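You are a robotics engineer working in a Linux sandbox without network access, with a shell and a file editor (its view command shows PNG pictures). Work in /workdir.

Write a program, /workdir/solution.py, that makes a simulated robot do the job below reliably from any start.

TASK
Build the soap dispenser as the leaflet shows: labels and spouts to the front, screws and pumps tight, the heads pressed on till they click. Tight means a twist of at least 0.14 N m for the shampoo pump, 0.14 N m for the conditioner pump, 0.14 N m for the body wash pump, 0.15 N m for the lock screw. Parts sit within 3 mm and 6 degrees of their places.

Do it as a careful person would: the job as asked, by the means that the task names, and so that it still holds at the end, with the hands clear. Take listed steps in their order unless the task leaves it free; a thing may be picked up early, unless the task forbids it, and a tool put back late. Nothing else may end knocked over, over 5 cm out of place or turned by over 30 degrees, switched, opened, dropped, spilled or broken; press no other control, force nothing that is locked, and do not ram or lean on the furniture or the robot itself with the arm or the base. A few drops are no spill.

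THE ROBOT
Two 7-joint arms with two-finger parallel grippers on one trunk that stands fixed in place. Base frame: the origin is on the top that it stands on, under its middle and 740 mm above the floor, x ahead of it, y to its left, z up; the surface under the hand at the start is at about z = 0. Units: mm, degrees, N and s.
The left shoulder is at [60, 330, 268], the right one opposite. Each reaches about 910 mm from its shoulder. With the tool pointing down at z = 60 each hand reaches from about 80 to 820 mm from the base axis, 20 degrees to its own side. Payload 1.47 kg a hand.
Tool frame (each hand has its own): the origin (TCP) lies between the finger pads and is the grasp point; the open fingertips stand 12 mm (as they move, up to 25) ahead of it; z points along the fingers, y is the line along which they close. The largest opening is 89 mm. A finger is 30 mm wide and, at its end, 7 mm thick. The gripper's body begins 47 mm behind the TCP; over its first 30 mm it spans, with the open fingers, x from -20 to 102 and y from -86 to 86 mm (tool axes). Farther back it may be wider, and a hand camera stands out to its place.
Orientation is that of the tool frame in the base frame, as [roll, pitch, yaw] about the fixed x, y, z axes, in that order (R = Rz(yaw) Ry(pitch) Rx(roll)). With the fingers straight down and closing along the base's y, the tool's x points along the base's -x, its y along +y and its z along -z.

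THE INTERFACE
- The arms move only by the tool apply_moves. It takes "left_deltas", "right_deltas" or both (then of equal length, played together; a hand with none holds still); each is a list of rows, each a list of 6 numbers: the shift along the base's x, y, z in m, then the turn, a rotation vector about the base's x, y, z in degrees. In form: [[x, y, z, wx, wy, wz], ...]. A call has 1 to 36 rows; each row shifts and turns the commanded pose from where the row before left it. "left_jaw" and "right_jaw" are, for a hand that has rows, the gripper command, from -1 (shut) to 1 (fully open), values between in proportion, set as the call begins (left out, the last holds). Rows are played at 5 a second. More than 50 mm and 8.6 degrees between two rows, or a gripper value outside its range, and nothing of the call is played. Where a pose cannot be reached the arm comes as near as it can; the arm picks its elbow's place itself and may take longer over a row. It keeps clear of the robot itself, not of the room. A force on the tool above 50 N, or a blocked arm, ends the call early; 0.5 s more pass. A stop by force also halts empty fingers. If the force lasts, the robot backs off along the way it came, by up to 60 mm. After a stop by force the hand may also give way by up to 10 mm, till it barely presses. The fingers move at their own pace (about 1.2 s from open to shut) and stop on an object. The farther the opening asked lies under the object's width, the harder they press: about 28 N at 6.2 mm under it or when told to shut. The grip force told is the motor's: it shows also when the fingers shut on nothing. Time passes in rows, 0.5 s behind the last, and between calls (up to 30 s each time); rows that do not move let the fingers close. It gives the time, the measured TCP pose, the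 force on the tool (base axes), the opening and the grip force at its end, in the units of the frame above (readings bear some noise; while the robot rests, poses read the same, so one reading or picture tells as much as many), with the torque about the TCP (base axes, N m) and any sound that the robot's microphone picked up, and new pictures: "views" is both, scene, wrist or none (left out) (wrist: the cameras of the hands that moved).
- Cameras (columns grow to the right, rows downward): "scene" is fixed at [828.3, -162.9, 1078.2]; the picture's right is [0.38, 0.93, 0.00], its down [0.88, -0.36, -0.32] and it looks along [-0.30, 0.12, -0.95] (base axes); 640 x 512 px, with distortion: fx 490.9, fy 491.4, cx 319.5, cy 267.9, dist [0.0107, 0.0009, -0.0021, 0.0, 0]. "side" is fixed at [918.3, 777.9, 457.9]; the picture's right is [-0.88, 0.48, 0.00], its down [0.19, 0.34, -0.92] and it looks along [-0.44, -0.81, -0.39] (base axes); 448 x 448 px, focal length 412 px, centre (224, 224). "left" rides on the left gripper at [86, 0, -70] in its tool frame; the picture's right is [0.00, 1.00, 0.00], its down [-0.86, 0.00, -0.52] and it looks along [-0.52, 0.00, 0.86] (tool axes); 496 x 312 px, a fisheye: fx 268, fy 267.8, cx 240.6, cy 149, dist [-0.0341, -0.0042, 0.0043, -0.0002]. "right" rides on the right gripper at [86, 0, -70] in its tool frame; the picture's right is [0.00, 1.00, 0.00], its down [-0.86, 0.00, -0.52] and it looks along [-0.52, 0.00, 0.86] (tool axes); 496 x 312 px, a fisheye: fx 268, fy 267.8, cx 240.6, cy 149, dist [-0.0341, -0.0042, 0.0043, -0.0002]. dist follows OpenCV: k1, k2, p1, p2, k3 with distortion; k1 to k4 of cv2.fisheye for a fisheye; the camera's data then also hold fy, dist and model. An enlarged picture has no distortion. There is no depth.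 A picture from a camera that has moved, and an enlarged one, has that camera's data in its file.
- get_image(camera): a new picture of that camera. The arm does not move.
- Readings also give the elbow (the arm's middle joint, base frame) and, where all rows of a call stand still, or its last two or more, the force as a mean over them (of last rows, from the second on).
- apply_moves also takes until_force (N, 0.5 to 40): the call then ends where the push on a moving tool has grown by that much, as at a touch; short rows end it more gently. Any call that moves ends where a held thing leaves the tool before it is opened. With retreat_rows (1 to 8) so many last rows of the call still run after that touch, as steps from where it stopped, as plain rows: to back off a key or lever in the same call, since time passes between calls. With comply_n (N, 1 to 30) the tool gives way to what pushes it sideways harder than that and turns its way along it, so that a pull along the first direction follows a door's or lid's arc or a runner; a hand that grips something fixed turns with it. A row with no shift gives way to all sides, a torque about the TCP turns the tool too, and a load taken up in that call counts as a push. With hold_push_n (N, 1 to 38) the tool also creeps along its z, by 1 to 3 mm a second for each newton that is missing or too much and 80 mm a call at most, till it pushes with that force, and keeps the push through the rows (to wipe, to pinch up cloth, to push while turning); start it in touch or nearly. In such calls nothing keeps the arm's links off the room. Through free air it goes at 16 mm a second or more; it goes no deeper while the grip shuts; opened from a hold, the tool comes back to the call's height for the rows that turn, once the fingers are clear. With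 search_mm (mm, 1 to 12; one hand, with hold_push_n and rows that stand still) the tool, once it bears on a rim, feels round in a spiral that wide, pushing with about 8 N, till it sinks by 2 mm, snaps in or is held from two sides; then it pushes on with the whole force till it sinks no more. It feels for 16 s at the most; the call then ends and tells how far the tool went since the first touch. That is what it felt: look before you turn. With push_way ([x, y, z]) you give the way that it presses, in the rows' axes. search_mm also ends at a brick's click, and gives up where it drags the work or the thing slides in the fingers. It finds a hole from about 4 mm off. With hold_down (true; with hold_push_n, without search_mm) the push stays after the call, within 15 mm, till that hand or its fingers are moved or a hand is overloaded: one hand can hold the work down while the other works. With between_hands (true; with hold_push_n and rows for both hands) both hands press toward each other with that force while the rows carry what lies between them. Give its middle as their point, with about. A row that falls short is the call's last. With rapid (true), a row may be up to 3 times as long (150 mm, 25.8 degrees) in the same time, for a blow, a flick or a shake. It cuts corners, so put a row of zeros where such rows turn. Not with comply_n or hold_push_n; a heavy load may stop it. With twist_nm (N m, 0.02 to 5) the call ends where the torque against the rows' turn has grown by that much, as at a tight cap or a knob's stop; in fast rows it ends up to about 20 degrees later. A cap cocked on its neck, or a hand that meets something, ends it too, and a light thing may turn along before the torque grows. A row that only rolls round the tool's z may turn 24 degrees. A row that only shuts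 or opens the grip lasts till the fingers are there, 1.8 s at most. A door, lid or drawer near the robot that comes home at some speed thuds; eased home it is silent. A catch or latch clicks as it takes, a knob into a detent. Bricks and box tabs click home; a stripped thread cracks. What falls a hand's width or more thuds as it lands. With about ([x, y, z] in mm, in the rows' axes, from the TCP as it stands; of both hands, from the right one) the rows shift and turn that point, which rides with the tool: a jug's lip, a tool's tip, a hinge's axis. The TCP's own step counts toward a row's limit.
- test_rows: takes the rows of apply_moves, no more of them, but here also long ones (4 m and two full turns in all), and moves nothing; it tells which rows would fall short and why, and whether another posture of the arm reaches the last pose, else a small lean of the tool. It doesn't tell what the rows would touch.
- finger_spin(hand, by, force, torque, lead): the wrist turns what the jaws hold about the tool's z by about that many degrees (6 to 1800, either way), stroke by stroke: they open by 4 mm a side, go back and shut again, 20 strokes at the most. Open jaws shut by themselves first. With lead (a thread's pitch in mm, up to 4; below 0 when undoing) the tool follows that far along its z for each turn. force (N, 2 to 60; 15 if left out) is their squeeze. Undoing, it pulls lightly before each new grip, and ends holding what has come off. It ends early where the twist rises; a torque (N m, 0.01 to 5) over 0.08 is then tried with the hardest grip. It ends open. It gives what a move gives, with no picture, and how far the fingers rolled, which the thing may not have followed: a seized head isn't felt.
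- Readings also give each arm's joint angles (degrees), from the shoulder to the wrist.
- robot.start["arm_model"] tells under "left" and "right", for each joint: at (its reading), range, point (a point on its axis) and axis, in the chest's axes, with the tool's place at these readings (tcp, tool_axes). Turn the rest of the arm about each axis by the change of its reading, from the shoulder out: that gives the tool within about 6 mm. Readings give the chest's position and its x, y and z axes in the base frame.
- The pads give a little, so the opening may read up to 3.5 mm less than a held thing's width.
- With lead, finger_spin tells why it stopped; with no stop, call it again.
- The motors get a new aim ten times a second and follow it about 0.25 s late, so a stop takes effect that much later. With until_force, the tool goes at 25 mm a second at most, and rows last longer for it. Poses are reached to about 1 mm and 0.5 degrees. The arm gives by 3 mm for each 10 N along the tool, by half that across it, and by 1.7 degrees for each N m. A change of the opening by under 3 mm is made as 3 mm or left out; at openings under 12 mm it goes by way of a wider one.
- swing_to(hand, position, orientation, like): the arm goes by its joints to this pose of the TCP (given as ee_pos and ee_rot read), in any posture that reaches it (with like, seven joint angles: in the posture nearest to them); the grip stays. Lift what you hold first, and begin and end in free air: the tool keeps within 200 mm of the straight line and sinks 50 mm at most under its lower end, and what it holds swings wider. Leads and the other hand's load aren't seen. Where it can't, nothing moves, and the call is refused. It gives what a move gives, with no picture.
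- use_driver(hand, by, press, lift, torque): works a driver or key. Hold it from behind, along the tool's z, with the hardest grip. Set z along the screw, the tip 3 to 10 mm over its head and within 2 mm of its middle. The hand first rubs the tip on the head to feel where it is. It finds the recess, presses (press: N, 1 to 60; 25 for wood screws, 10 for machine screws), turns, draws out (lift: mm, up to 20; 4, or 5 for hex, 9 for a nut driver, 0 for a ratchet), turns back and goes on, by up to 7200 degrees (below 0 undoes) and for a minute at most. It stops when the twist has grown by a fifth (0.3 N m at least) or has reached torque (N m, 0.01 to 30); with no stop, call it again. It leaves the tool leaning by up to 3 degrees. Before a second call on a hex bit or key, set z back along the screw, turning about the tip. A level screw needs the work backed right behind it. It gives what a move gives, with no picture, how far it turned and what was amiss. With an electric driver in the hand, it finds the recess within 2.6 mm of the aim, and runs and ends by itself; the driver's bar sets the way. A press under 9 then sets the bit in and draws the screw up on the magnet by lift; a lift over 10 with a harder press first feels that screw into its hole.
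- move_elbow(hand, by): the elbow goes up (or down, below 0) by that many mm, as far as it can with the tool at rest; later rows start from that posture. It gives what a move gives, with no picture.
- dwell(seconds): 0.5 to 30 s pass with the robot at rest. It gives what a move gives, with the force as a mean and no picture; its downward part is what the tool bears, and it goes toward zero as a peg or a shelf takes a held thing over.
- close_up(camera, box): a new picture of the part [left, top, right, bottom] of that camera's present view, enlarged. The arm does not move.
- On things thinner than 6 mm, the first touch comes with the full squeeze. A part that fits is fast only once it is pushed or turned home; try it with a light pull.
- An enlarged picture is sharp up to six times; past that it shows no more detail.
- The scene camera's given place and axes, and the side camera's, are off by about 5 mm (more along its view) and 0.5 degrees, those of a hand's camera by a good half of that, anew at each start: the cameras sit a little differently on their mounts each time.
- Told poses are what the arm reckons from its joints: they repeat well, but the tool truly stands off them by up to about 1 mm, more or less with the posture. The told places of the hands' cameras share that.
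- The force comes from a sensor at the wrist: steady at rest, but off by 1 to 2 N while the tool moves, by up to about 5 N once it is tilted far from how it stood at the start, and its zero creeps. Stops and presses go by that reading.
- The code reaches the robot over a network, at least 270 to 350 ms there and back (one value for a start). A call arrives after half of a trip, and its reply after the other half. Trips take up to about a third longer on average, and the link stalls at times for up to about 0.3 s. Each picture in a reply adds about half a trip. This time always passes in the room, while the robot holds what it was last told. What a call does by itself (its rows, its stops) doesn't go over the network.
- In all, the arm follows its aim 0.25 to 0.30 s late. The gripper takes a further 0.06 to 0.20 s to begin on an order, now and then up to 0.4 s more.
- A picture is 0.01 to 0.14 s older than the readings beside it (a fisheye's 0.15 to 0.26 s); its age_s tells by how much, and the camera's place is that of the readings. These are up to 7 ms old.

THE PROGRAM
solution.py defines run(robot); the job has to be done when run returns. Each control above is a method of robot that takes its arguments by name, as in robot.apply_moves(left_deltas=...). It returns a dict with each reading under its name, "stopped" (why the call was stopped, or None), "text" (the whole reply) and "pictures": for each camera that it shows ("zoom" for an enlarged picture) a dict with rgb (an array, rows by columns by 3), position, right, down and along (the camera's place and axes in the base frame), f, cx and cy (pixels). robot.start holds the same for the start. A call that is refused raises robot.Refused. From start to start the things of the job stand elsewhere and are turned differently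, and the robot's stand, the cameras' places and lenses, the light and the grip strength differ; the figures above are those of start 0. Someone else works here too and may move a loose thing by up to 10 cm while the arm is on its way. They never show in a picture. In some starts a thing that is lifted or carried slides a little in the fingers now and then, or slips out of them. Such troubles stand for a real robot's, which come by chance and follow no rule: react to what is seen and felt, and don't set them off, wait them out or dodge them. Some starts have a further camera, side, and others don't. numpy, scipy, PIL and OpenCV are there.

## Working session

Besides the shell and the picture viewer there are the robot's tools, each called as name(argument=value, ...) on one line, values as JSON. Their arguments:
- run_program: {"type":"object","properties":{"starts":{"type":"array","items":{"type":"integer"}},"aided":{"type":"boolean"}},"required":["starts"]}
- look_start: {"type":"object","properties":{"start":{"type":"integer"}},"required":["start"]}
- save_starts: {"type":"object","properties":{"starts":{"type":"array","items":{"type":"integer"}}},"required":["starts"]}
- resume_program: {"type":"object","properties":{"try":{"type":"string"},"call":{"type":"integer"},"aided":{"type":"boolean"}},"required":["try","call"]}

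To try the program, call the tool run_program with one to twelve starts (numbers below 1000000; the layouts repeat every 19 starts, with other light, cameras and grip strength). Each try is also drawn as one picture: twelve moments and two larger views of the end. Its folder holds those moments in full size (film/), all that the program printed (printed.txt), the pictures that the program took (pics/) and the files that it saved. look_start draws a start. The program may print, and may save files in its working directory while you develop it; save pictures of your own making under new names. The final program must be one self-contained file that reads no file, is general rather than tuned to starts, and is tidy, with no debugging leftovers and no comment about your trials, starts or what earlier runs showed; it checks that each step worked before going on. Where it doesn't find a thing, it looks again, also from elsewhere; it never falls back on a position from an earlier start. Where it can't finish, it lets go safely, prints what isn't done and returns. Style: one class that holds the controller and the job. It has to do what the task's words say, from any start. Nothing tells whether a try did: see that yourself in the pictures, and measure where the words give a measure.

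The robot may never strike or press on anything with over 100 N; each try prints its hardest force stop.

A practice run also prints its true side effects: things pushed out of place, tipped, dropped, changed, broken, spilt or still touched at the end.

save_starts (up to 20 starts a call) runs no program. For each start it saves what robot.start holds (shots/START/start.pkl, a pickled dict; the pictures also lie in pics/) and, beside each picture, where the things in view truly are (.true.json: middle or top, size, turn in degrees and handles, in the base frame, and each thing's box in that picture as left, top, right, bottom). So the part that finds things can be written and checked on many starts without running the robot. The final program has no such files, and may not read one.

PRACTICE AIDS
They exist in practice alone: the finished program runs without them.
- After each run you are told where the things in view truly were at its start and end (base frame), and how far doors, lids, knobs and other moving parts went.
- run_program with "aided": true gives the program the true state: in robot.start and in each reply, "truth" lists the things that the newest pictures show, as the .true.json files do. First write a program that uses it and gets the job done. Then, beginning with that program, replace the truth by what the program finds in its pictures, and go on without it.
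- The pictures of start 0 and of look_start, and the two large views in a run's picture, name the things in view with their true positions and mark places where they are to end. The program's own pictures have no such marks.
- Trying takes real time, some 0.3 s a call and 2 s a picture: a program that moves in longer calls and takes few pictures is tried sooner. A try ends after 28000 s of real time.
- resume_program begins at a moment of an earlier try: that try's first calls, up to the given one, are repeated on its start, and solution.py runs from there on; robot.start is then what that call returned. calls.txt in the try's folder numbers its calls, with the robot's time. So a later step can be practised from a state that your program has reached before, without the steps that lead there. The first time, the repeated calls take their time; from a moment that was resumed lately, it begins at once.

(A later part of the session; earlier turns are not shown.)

```bash
cd /workdir; ls; ls src dev runs
```

```text
__pycache__
build.sh
dev
lg.sh
lq.sh
mont.py
pics
pv.py
runs
shots
solution.py
src
start0
tab.py
dev:
b1.py
b2.py
b3.py
b4.py
b5.py
b6.py
c1.py
c2.py
col.py
e1.py
e2.py
e3.py
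e4.py
fitlib.py
harness.py
m1.py
m2.py
m3.py
m4.py
meas.py
mount1_left.pkl
reach.py
s1.py
s2.py
t1.py
t2.py
t3.py
vis.py
xlib.py

runs:
002_start9
003_start1
004_start1
005_start10
005_start11
005_start14
005_start15
005_start17
005_start2
005_start3
005_start6
006_start2
007_start0
008_start0
009_start0
010_start0
011_start0
011_start1
011_start4
011_start5
012_start0
012_start1
012_start10
012_start21
012_start25
012_start26
012_start27
012_start28
012_start3
012_start4
012_start5

src:
a_geom.py
b_vision.py
c_parts.py
d_search.py
e_robot.py
```

```bash
cd /workdir; cat src/a_geom.py src/b_vision.py
```

```text
"""Builds the soap dispenser of the leaflet with two arms.

Every part is a small solid model whose edges are fitted to pictures. The scene camera tells
roughly where things are; the hand cameras, calibrated on the stand, measure each part before it
is gripped, again in the fingers, and the place where it goes. Lengths are mm, angles degrees.
"""
import math
from collections import namedtuple
from functools import lru_cache

import cv2
import numpy as np
from scipy.fft import fft2, ifft2
from scipy.optimize import least_squares
from scipy.spatial.transform import Rotation


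# ---------------------------------------------------------------- poses (4 x 4 matrices)

def shift(x=0.0, y=0.0, z=0.0):
    pose = np.eye(4)
    pose[:3, 3] = x, y, z
    return pose


def turn(x=0.0, y=0.0, z=0.0):
    pose = np.eye(4)
    pose[:3, :3] = Rotation.from_rotvec([x, y, z], degrees=True).as_matrix()
    return pose


def flat(x, y, z, yaw):
    return shift(x, y, z) @ turn(z=yaw)


def nudge(step):
    """The pose for six numbers: a shift and a rotation vector."""
    return shift(*step[:3]) @ turn(*step[3:])


def inv(pose):
    return np.linalg.inv(pose)


def apply(pose, points):
    return np.asarray(points, float) @ pose[:3, :3].T + pose[:3, 3]


def heading(vector):
    return math.degrees(math.atan2(vector[1], vector[0]))


def yaw_of(pose):
    return heading(pose[:, 0])


def lean_of(pose):
    return math.degrees(math.acos(np.clip(pose[2, 2], -1, 1)))


def wrap(angle, period=360.0):
    return (angle + period / 2) % period - period / 2


def apart(a, b):
    """The distance of two poses, seen from above."""
    return float(np.linalg.norm(a[:2, 3] - b[:2, 3]))


def differ(a, b, distance, angle):
    error = inv(a) @ b
    return (np.linalg.norm(error[:3, 3]) > distance
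            or Rotation.from_matrix(error[:3, :3]).magnitude() > math.radians(angle))


def downward(yaw, pitch=0.0):
    """The tool pointing down with its camera toward yaw; pitch swings the fingers that way."""
    return turn(z=yaw) @ turn(x=180) @ turn(y=pitch)


# ---------------------------------------------------------------- solid models

# An upright prism with a rounded rectangle as its outline. Its kind is "body", "hole" or
# "mark" (an outline on a top).
Solid = namedtuple("Solid", "width depth radius low high x y kind", defaults=(0.0, 0.0, "body"))


def rod(diameter, low, high, x=0.0, y=0.0, kind="body"):
    return Solid(diameter, diameter, diameter / 2, low, high, x, y, kind)


@lru_cache(maxsize=None)
def outline(solid, step):
    """Points round a solid's outline, about step apart, and their outward normals."""
    points, normals = [], []
    half = np.array([solid.width, solid.depth]) / 2 - solid.radius
    corners = half * np.array([[1, 1], [-1, 1], [-1, -1], [1, -1]])
    for k in range(4):
        count = max(1, round(solid.radius * math.pi / 2 / step))
        angles = (k + (np.arange(count) + 0.5) / count) * math.pi / 2
        arc = np.stack([np.cos(angles), np.sin(angles)], 1)
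        points.append(corners[k] + solid.radius * arc)
        normals.append(arc)
        side = corners[(k + 1) % 4] - corners[k]
        count = round(np.linalg.norm(side) / step)
        points.append(corners[k] + np.outer((np.arange(count) + 0.5) / max(count, 1), side))
        facing = np.array([math.cos((k + 1) * math.pi / 2), math.sin((k + 1) * math.pi / 2)])
        points[-1] = points[-1] + solid.radius * facing
        normals.append(np.tile(facing, (count, 1)))
    return np.vstack(points) + [solid.x, solid.y], np.vstack(normals)


@lru_cache(maxsize=None)
def surface(model):
    """Points all over a model's sides."""
    points = []
    for solid in model:
        if solid.kind == "body":
            rim = outline(solid, 5.0)[0]
            for z in np.linspace(solid.low, solid.high, math.ceil((solid.high - solid.low) / 9) + 1):
                points.append(np.column_stack([rim, np.full(len(rim), z)]))
    return np.vstack(points)


def extent(solid, directions):
    """How far a solid's outline extends along each of these level directions."""
    half = np.array([solid.width, solid.depth]) / 2 - solid.radius
    return np.abs(directions) @ half + solid.radius + directions @ [solid.x, solid.y]


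def clearance(solid, points):
    """The distance of points from a solid, below zero inside it."""
    half = np.array([solid.width, solid.depth]) / 2 - solid.radius
    out = np.abs(points[..., :2] - [solid.x, solid.y]) - half
    level = np.linalg.norm(np.maximum(out, 0), axis=-1) + np.minimum(out.max(-1), 0) - solid.radius
    height = np.maximum(solid.low - points[..., 2], points[..., 2] - solid.high)
    return np.hypot(np.maximum(level, 0), np.maximum(height, 0)) + np.minimum(np.maximum(level, height), 0)


def room(things, points):
    """The distance of points from the nearest of the things (models and poses)."""
    least = np.full(len(points), np.inf)
    for model, pose in things:
        local = apply(inv(pose), points)
        distance = np.min([clearance(solid, local) for solid in model if solid.kind == "body"], 0)
        for solid in model:
            if solid.kind == "hole":
                distance = np.maximum(distance, -clearance(solid._replace(high=solid.high + 9), local))
        least = np.minimum(least, distance)
    return least


def grown(model, by):
    return tuple(s._replace(width=s.width + 2 * by, depth=s.depth + 2 * by, low=s.low - by, high=s.high + by)
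                 for s in model)


def moved(model, x, y, z):
    return tuple(s._replace(x=s.x + x, y=s.y + y, low=s.low + z, high=s.high + z) for s in model)


COMPASS = np.array([[math.cos(k * math.pi / 8), math.sin(k * math.pi / 8)] for k in range(16)])
FACES = np.vstack([np.column_stack([COMPASS, np.zeros(16)]), [[0, 0, 1], [0, 0, -1]]])


def hidden(model, points, eye):
    """Which points the model's solids hide from the eye (all in the model's frame)."""
    start, rate = points @ FACES.T, (eye - points) @ FACES.T
    rate = np.where(np.abs(rate) < 1e-9, 1e-9, rate)

    def passage(solid, growth):
        cross = (np.append(extent(solid, COMPASS), [solid.high, -solid.low]) + growth - start) / rate
        return np.where(rate < 0, cross, 0).max(1, initial=0), np.where(rate > 0, cross, 1).min(1, initial=1)

    holes = [passage(solid, 0.25) for solid in model if solid.kind == "hole"]
    result = np.zeros(len(points), bool)
    for solid in model:
        if solid.kind == "body":
            enter, leave = passage(solid, -0.35)
            result |= np.all([enter < leave, *((first > enter) | (last < leave) for first, last in holes)], 0)
    return result


def contour(model, eye, step):
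    """Points on the model's edges, their tangents, and whether the eye sees them."""
    points, tangents = [], []
    for solid in model:
        rim, normals = outline(solid, step)
        for z in {solid.high, solid.low}:
            points.append(np.column_stack([rim, np.full(len(rim), z)]))
            tangents.append(np.column_stack([-normals[:, 1], normals[:, 0], np.zeros(len(rim))]))
        if solid.kind == "body" and solid.high - solid.low > 5:
            angles = np.radians(np.arange(0.5, 360))
            round_ = np.stack([np.cos(angles), np.sin(angles)], 1)
            facing = round_ @ eye[:2] - extent(solid, round_) > 0
            half = np.array([solid.width, solid.depth]) / 2 - solid.radius
            count = round((solid.high - solid.low) / step)
            heights = solid.low + (np.arange(count) + 0.5) / max(count, 1) * (solid.high - solid.low)
            for normal in round_[facing != np.roll(facing, 1)]:
                foot = np.sign(normal) * half + solid.radius * normal + [solid.x, solid.y]
                points.append(np.column_stack([np.tile(foot, (count, 1)), heights]))
                tangents.append(np.tile([0.0, 0.0, 1.0], (count, 1)))
    points = np.vstack(points)
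    return points, np.vstack(tangents), ~hidden(model, points, eye)


# ---------------------------------------------------------------- pictures

def camera_pose(picture):
    pose = np.eye(4)
    pose[:3] = np.column_stack([picture[k] for k in ("right", "down", "along", "position")])
    pose[:3, :3] = Rotation.from_matrix(pose[:3, :3]).as_matrix()
    return pose


def make_view(picture, mount, screens=()):
    """A picture with its camera's pose, corrected by mount. Screens: (model, pose) in its way."""
    told = camera_pose(picture)
    image = cv2.GaussianBlur(picture["rgb"].astype(np.float32), (0, 0), 0.9)
    noise = float(np.quantile(np.sqrt((np.diff(image, axis=1) ** 2).mean(2)), 0.4))
    return dict(picture, told=told, pose=told @ mount, image=image, noise=noise, screens=list(screens), fields={})


def shrunk(picture, factor):
    """An enlarged picture with fewer pixels, and so with less noise."""
    if factor >= 1:
        return picture
    rgb = cv2.resize(picture["rgb"].astype(np.float32), None, fx=factor, fy=factor, interpolation=cv2.INTER_AREA)
    return dict(picture, rgb=rgb, f=picture["f"] * factor, fy=picture.get("fy", picture["f"]) * factor,
                **{key: (picture[key] + 0.5) * factor - 0.5 for key in ("cx", "cy")})


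def project(view, points, pose=None):
    local = apply(inv(view["pose"] if pose is None else pose), points)
    x, y, z = local[..., 0], local[..., 1], local[..., 2]
    if view.get("model") == "fisheye":
        radius = np.hypot(x, y) + 1e-9
        angle = np.arctan2(radius, z)
        scale = angle * np.polyval(np.append(view["dist"][::-1], 1), angle ** 2) / radius
        x, y = x * scale, y * scale
    else:
        x, y = x / np.maximum(z, 1e-3), y / np.maximum(z, 1e-3)
        if view.get("model") == "radial":
            k1, k2, p1, p2, k3 = view["dist"]
            r2 = x * x + y * y
            gain = 1 + r2 * (k1 + r2 * (k2 + r2 * k3))
            x, y = (x * gain + 2 * p1 * x * y + p2 * (r2 + 2 * x * x),
                    y * gain + 2 * p2 * x * y + p1 * (r2 + 2 * y * y))
    return np.stack([view["cx"] + view["f"] * x, view["cy"] + view.get("fy", view["f"]) * y], -1)


def sample(image, pixels):
    pixels = np.asarray(pixels, np.float32)
    grid = pixels.reshape(len(pixels), -1, 2)
    values = cv2.remap(image, grid, None, cv2.INTER_LINEAR, borderMode=cv2.BORDER_REPLICATE)
    return values.reshape(pixels.shape[:-1] + image.shape[2:])


def in_sight(view, points, others=()):
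    pixels = project(view, points)
    seen = ((pixels > 3) & (pixels < np.array(view["image"].shape[1::-1]) - 4)).all(-1)
    for model, pose in view["screens"] + list(others):
        back = inv(pose)
        seen[seen] = ~hidden(model, apply(back, points[seen]), apply(back, view["pose"][:3, 3]))
    return seen


def grain(view, point):
    """The size of a pixel at a point, in mm."""
    return 0.1 / max(np.linalg.norm(np.diff(project(view, [point, point + 0.1 * view["pose"][:3, 0]]), axis=0)), 1e-3)


def visible_edges(view, model, pose, step, others=()):
    """The model's edge points that a view shows, with their pixels and normals in the picture."""
    points, tangents, seen = contour(model, apply(inv(pose), view["pose"][:3, 3]), step)
    seen[seen] = in_sight(view, apply(pose, points[seen]), others)
    points, tangents = points[seen], tangents[seen]
    pixels = project(view, apply(pose, points))
    along = project(view, apply(pose, points + 0.1 * tangents)) - pixels
    along /= np.linalg.norm(along, axis=1, keepdims=True) + 1e-9
    return points, pixels, along[:, ::-1] * [1, -1]


def edge_field(image, blur):
    """Thin edges as a blurred field of doubled normal angles: about 1 long on a clear edge."""
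    light = np.log(image + 14.0)
    gx, gy = (cv2.Sobel(light, cv2.CV_32F, dx, 1 - dx, scale=0.125) for dx in (1, 0))
    xx, yy, xy = (gx * gx).mean(2), (gy * gy).mean(2), (gx * gy).mean(2)
    power = xx + yy
    angle = 0.5 * np.arctan2(2 * xy, xx - yy)
    rows, columns = np.indices(power.shape, np.float32)
    ridge = np.ones(power.shape, bool)
    for way in (1, -1):
        ridge &= power >= cv2.remap(power, columns + way * np.cos(angle), rows + way * np.sin(angle), cv2.INTER_LINEAR)
    field = np.dstack([xx - yy, 2 * xy]) * (ridge / (power + 0.02 ** 2))[..., None]
    field = cv2.GaussianBlur(field.astype(np.float32), (0, 0), blur) * (2.5 * blur)
    return field / np.maximum(np.linalg.norm(field, axis=2, keepdims=True), 1)


def doubled(normals):
    return np.stack([normals[..., 0] ** 2 - normals[..., 1] ** 2, 2 * normals[..., 0] * normals[..., 1]], -1)


def nearest_edges(view, pixels, normals, window):
    """For each pixel the offset along its normal to the best edge within window, and its trust."""
    offsets = np.arange(-math.ceil(window) - 2, math.ceil(window) + 2.1, 0.5)
    line = pixels[:, None] + offsets[None, :, None] * normals[:, None]
    sideways = normals[:, None, ::-1] * [1.2, -1.2]
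    profile = sum(sample(view["image"], line + k * sideways) for k in (-1, 0, 1)) / 3
    slope = np.sqrt(((profile[:, 2:] - profile[:, :-2]) ** 2).mean(2))
    faint = 0.02 * (profile[:, 2:-2].mean(2) + 14.0) + view["noise"]
    peak = (slope[:, 1:-1] >= slope[:, 2:]) & (slope[:, 1:-1] > slope[:, :-2])
    trust = peak * slope[:, 1:-1] ** 2 / (slope[:, 1:-1] ** 2 + faint ** 2)
    best = np.argmax(trust * np.exp(-(offsets[2:-2] / window) ** 2), axis=1)
    index = np.arange(len(best))
    before, at, after = (slope[index, best + k] for k in range(3))
    found = offsets[2:-2][best] + 0.25 * np.clip((after - before) / (2 * at - before - after + 1e-6), -1, 1)
    return found, trust[index, best] * (np.abs(found) <= window)


def motion(view, points, pose):
    """How the pixels of model points move with six small steps of the model."""
    base = project(view, apply(pose, points))
    after = [project(view, apply(pose @ nudge(step), points)) for step in 0.01 * np.eye(6)]
    return (np.stack(after, -1) - base[..., None]) / 0.01


def spacing(model):
    """A step between edge points that suits the model's size."""
    size = max(max(s.width, s.depth, s.high - s.low) for s in model)
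    return float(np.clip(size / 50, 0.6, 2.5))


def edge_terms(view, model, pose, window, others=()):
    """Linear equations (rows, offsets, weights) that draw a model onto the edges of one view."""
    points, pixels, normals = visible_edges(view, model, pose, spacing(model), others)
    if len(points) < 5:
        return np.zeros((0, 6)), np.zeros(0), np.zeros(0)
    size = grain(view, apply(pose, points.mean(0)))
    window = max(window / size, 1.5)
    offsets, trust = nearest_edges(view, pixels, normals, window)
    rows = np.einsum("ni,nij->nj", normals, motion(view, points, pose))
    return rows, offsets, trust / (1 + (offsets / (0.4 * window)) ** 2)


def agreement(views, model, pose, others=(), window=0.45):
    """The share of the model's visible edges that the views bear out."""
    trusts = [np.zeros(5)]
    for view in views:
        points, pixels, normals = visible_edges(view, model, pose, spacing(model), others)
        if len(points):
            near = max(window / grain(view, apply(pose, points.mean(0))), 1.0)
            trusts.append(nearest_edges(view, pixels, normals, near)[1])
    return float(np.concatenate(trusts).mean())


def refine(views, model, pose, slack, others=(), windows=(1.5, 1.0, 0.7, 0.5, 0.4, 0.4)):
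    """Draws a pose onto the nearest edges. Slack: how free each of its six steps is, 0 for fixed."""
    slack = np.asarray(slack, float)
    total = np.zeros(6)
    for window in windows:
        terms = [edge_terms(view, model, pose, window, others) for view in views]
        rows, offsets, weights = (np.concatenate(part) for part in zip(*terms))
        rows = rows * slack
        normal = rows.T @ (rows * 0.2 * weights[:, None]) + np.eye(6)
        step = np.linalg.solve(normal, rows.T @ (0.2 * weights * offsets) - total)
        total += step
        pose = pose @ nudge(step * slack)
    return pose


def scan(views, model, pose, spans, step, others=(), keep=3):
    """Tries a lattice of small steps (spans: six half widths) from a pose; gives the best few."""
    spans = np.asarray(spans, float)
    lever = max(max(abs(s.x) + s.width / 2, abs(s.y) + s.depth / 2, abs(s.low), abs(s.high))
                for s in model)
    pitches = np.array([step] * 3 + [math.degrees(1.5 * step / lever)] * 3)
    axes = [pitch * np.arange(-count, count + 1) for pitch, count in zip(pitches, np.round(spans / pitches))]
    lattice = np.stack(np.meshgrid(*axes, indexing="ij"), -1).reshape(-1, 6).astype(np.float32)
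    scores = np.zeros(len(lattice))
    for view in views:
        points, pixels, normals = visible_edges(view, model, pose, spacing(model), others)
        if len(points) < 5:
            continue
        every = slice(None, None, 1 + len(points) // 250)
        blur = round(max(0.6 * step / grain(view, apply(pose, points.mean(0))), 1.0), 1)
        if blur not in view["fields"]:
            view["fields"][blur] = edge_field(view["image"], blur)
        moves = motion(view, points[every], pose).astype(np.float32)
        for first in range(0, len(lattice), 4000):
            tried = pixels[every] + np.tensordot(lattice[first:first + 4000], moves, (1, 2))
            values = sample(view["fields"][blur], tried) * doubled(normals[every])
            scores[first:first + 4000] += np.maximum(values.sum(2), 0).sum(1) * every.step
    poses = []
    while len(poses) < keep and scores.max() >= 0:
        best = lattice[np.argmax(scores)]
        poses.append(pose @ nudge(best))
        scores[(np.abs(lattice - best) <= 2.5 * pitches).all(1)] = -1
    return poses


def fit(views, model, pose, spans, others=(), step=1.0):
    """The pose near this one that suits the views best, and their agreement with it."""
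    poses = [refine(views, model, start, spans, others, (1.2 * step, 0.8 * step, 0.6, 0.4, 0.4))
             for start in scan(views, model, pose, spans, step, others)]
    scores = [agreement(views, model, each, others) for each in poses]
    return poses[int(np.argmax(scores))], max(scores)


def calibrate(views, model, poses):
    """Finds a camera's mount and one level pose of a model from its pose in each of the views."""
    points = [visible_edges(view, model, pose, 8.0)[0] for view, pose in zip(views, poses)]
    pixels = [project(view, apply(pose, each)) for view, pose, each in zip(views, poses, points)]

    def unpack(values):
        return flat(*values[:2], 0, values[2]), nudge(values[3:])

    def errors(values):
        pose, mount = unpack(values)
        offsets = [(project(view, apply(pose, each), view["told"] @ mount) - seen).ravel() / math.sqrt(len(seen))
                   for view, each, seen in zip(views, points, pixels)]
        return np.concatenate([*offsets, values[3:] * [0.07, 0.07, 0.05, 0.6, 0.6, 0.6]])

    return unpack(least_squares(errors, [*poses[0][:2, 3], yaw_of(poses[0]), *np.zeros(6)]).x)
```

```bash
cd /workdir; cat src/c_parts.py src/d_search.py
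```

```text
# ---------------------------------------------------------------- the parts

# Models stand on z = 0 with their front toward -y. Floor: the height at which a part waits.
# Level: the height of the outline that a search looks for. Period: the turn that leaves it the same.
Part = namedtuple("Part", "model floor level period colour", defaults=(None,))

TRAY_FLOOR = 4.0
PLATE, POST_TOP, PAN_FLOOR = 10.0, 115.0, 4.0
POCKET_Y, POCKET_PITCH, POST_X, PAN_Y = 20.0, 62.0, 104.0, -34.0
COLOURS = ("orange", "green", "blue")  # from left to right, as on the leaflet
CHROMAS = {"orange": (0.39, -0.48), "green": (-0.37, -0.31), "blue": (-0.40, 0.45),
           "wood": (0.16, -0.21), "yellow": (0.22, -1.07)}

STAND = (Solid(229.3, 118.9, 1, 0, PLATE, 0, 0.5),
         Solid(179.9, 53.8, 1.5, PLATE, 19.8, 0, POCKET_Y),
         *(Solid(47.3, 47.3, 0.1, PLATE, 19.9, k * POCKET_PITCH, POCKET_Y, "hole") for k in (-1, 0, 1)),
         Solid(177.3, 47.2, 1.5, PLATE, 13, 0, PAN_Y), Solid(171.1, 41.1, 0.1, PLATE, 13, 0, PAN_Y, "hole"),
         *(rod(13.9, PLATE, POST_TOP, k * POST_X, POCKET_Y) for k in (-1, 1)),
         *(rod(6, POST_TOP, POST_TOP, k * POST_X, POCKET_Y, "mark") for k in (-1, 1)))
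PAN = (Solid(169.8, 39.8, 2, 0, 14), Solid(164.2, 34.3, 0.1, PAN_FLOOR, 14, 0, 0, "hole"))
GRID = (Solid(161.8, 32, 1.5, 0, 3), Solid(24, 7.7, 1.5, 3, 23),
        *(Solid(4.5, 21.9, 0.1, 3, 3, side * (21.9 + 10.5 * k), 0, "mark") for side in (-1, 1) for k in range(6)))
FLASK = (Solid(45.8, 45.8, 4.9, 0.7, 104.7), rod(24.8, 104.7, 126), rod(17.4, 126, 126, kind="mark"))
YOKE = (Solid(227.4, 39.7, 8.2, 0, 6), *(rod(27, 0, 6, k * POCKET_PITCH, 0, "hole") for k in (-1, 0, 1)),
        *(rod(7.3, 0, 6, k * POST_X, 0, "hole") for k in (-1, 1)))
SCREW = (rod(6, 0.3, 18), rod(9.9, 18, 23.5))
PUMP = (rod(4.2, 0, 82), rod(13, 92, 105), rod(32.8, 105.4, 121.2), rod(30, 123, 123, kind="mark"),
        rod(7.3, 123, 137.5), rod(5, 139, 139, kind="mark"))
HEAD = (rod(22, 0, 16), rod(19, 17.8, 17.8, kind="mark"), Solid(36, 7.9, 1.5, 12.5, 16, 28, 0))
KEY = (rod(5.6, 0, 94), Solid(55.5, 17.5, 4, 94.3, 110.3))
BLOCK = (Solid(72, 22, 2, 0, 12), *(rod(6.6, 12, 12, k * 22, 0, "mark") for k in (-1, 1)))

PARTS = {"stand": Part(STAND, 0, 14, 360), "yoke": Part(YOKE, 14, 6, 180),
         "grid": Part(GRID, TRAY_FLOOR, 3, 180), "pan": Part(PAN, TRAY_FLOOR, 14, 180),
         "key": Part(KEY, TRAY_FLOOR, 110, 180, "yellow"), "block": Part(BLOCK, TRAY_FLOOR, 12, 180, "wood"),
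         **{f"{colour} flask": Part(FLASK, TRAY_FLOOR, 104, 90, colour) for colour in COLOURS},
         **{f"{colour} pump": Part(PUMP, 11, 122, 0, colour) for colour in COLOURS},
         **{f"{colour} head": Part(HEAD, TRAY_FLOOR, 17, 360, colour) for colour in COLOURS}}
TABLE = ((280, 740), (-560, 560))

# Fingers close along a model's y: on this width, with their tips at this height and this y.
Grip = namedtuple("Grip", "width height y", defaults=(0.0,))
GRIPS = {"pan": Grip(2.8, 6.5, -18.6), "grid": Grip(8, 9), "flask": Grip(46, 64), "yoke": Grip(40, 0.8),
         "screw": Grip(10, 18.8), "pump": Grip(33, 109), "head": Grip(22, 3), "key": Grip(17.4, 92)}


def kind_of(name):
    return name.split()[-1]


def model_of(name):
    return SCREW if name.endswith("screw") else PARTS[name].model


# ---------------------------------------------------------------- the arms

SIDES = {"left": 1, "right": -1}
CAMERA = shift(86.2, 0, -70.35) @ turn(y=-31.15) @ turn(z=90)  # a hand camera in the tool's frame
LONGEST = 640.0  # from a shoulder to its wrist


def fingertip(gap):
    """How far the fingertips stand ahead of the TCP at an opening."""
    return math.sqrt(55 ** 2 - ((gap - 17) / 2) ** 2) - 29.5


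@lru_cache(maxsize=None)
def gripper(gap):
    """The hand in the tool's frame: fingers, links, body, the box on its back and, last, the camera."""
    tip = fingertip(gap)
    fingers = (Solid(width, depth, 0.1, tip - back, tip - front, 0, side * (gap + depth) / 2) for side in (-1, 1)
               for width, depth, front, back in ((31, 7, 0, 9), (31, 13.5, 9, 45), (26, 30, 45, 58), (18, 46, 58, 85)))
    return (*fingers, Solid(52, 104, 12, -80, -47), Solid(76, 104, 12, -150, -80), Solid(24, 40, 0.1, -118, -80, -45),
            Solid(50, 12, 0.1, -130, -88, 60), Solid(34, 28, 0.1, -98, -66, 95))


def shoulder(hand):
    return np.array([60.0, 330.0 * SIDES[hand], 268.0])


def stretch(hand, pose):
    """How far the wrist lies from the shoulder with the tool at this pose."""
    arm = pose[:3, 3] - 247 * pose[:3, 2] - shoulder(hand)
    along = arm @ pose[:3, 2]
    return math.hypot(along, math.sqrt(arm @ arm - along ** 2) - 76)


def bearing(hand, pose):
    return heading(pose[:3, 3] - shoulder(hand))


def tool_yaw(pose):
    return heading(pose[:, 1]) + 90


def wrist_turn(hand, pose):
    """How far the tool is turned from the middle of the wrist's range."""
    return wrap(tool_yaw(pose) - bearing(hand, pose))


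# ---------------------------------------------------------------- searching

def chroma(image):
    """Red and blue against green, whatever the brightness."""
    light = np.log(np.asarray(image, np.float32) + 6.0)
    return light[..., [0, 2]] - light[..., [1]]


def likeness(image, colour, tint):
    """How much pixels have a colour, from 0 to 1. Tint: the chroma of the bare table."""
    wanted = np.array(CHROMAS[colour], np.float32)
    size = np.linalg.norm(wanted)
    seen = chroma(image) - np.float32(tint)
    along, across = seen @ wanted / size ** 2, seen @ (wanted[::-1] * np.float32([1, -1])) / size ** 2
    return np.clip(2.5 * along - 1, 0, 1) * np.exp(-(across / (0.4 * np.maximum(along, 0.3))) ** 2)


def overhead(views, level, area, cell):
    """The views laid flat on a level, rows along x; also each cell's place and whether it is seen."""
    xs, ys = (np.arange(low, high, cell) for low, high in area)
    places = np.stack(np.meshgrid(xs, ys, [level], indexing="ij"), -1)[:, :, 0]
    image, margin = np.zeros(places.shape, np.float32), np.zeros(places.shape[:2])
    for view in views:
        pixels = project(view, places)
        inside = np.minimum(pixels, np.array(view["image"].shape[1::-1]) - 1 - pixels).min(-1)
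        better = inside > margin
        image[better], margin[better] = sample(view["image"], pixels)[better], inside[better]
    return image, places, margin > 2


def search(views, part, floor, area, tint, cell=1.6, keep=5):
    """The likeliest poses of a part that stands on this floor somewhere in the area."""
    image, places, seen = overhead(views, floor + part.level, area, cell)
    shape = [cv2.getOptimalDFTSize(size) for size in seen.shape]
    spectrum = fft2(edge_field(image, 1.2) @ np.complex64([1, 1j]) * seen, shape)
    points, tangents, shown = contour(part.model, np.array([0, 0, 1e4]), cell)
    near = shown & (np.abs(points[:, 2] - part.level) < 6) & (tangents[:, 2] == 0)
    points, tangents = points[near], tangents[near]
    count = max(1, round(math.radians(part.period) * np.abs(points[:, :2]).max() / cell / 2.5))
    best, yaws = np.zeros(seen.shape), np.zeros(seen.shape)
    for yaw in np.arange(count) * part.period / count:
        cells = np.round(apply(turn(z=yaw), points)[:, :2] / cell).astype(int) % shape
        stencil = np.zeros(shape, np.complex64)
        np.add.at(stencil, tuple(cells.T), (apply(turn(z=yaw), tangents) @ [1, -1j, 0]) ** 2 / len(points))
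        score = ifft2(spectrum * fft2(stencil).conj()).real[:len(seen), :seen.shape[1]]
        yaws[score > best] = yaw
        best = np.maximum(best, score)
    if part.colour:
        best *= cv2.GaussianBlur(likeness(image, part.colour, tint), (0, 0), 6 / cell) + 0.05
    poses = []
    for _ in range(keep):
        index = np.unravel_index(np.argmax(best), best.shape)
        poses.append(flat(*places[index][:2], floor, yaws[index]))
        best[np.linalg.norm(places - places[index], axis=2) < 8] = 0
    return poses


def colour_share(views, part, pose, tint):
    """How much of a part's faces shows its colour."""
    shares = [np.zeros(1)]
    for view in views:
        eye = apply(inv(pose), view["pose"][:3, 3])
        solid = max(part.model, key=lambda s: s.width * s.depth * (s.high - s.low))
        rim, normals = outline(solid, 3.0)
        rings = [np.column_stack([rim - 2.5 * normals, np.full(len(rim), solid.high)]),
                 np.column_stack([rim, np.full(len(rim), solid.high - 5)])]
        points = np.vstack(rings)
        points = apply(pose, points[~hidden(part.model, points, eye)])
        points = points[in_sight(view, points)]
        if len(points):
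            shares.append(likeness(sample(view["image"], project(view, points)), part.colour, tint))
    return float(np.concatenate(shares).mean())


def table_tint(views, stand):
    """The chroma of the table round the stand."""
    rim, normals = outline(STAND[0], 6.0)
    points = apply(stand, np.column_stack([rim + 14 * normals, np.zeros(len(rim))]))
    return np.median(np.vstack([chroma(sample(view["image"], project(view, points)))[in_sight(view, points)]
                                for view in views]), axis=0)
```

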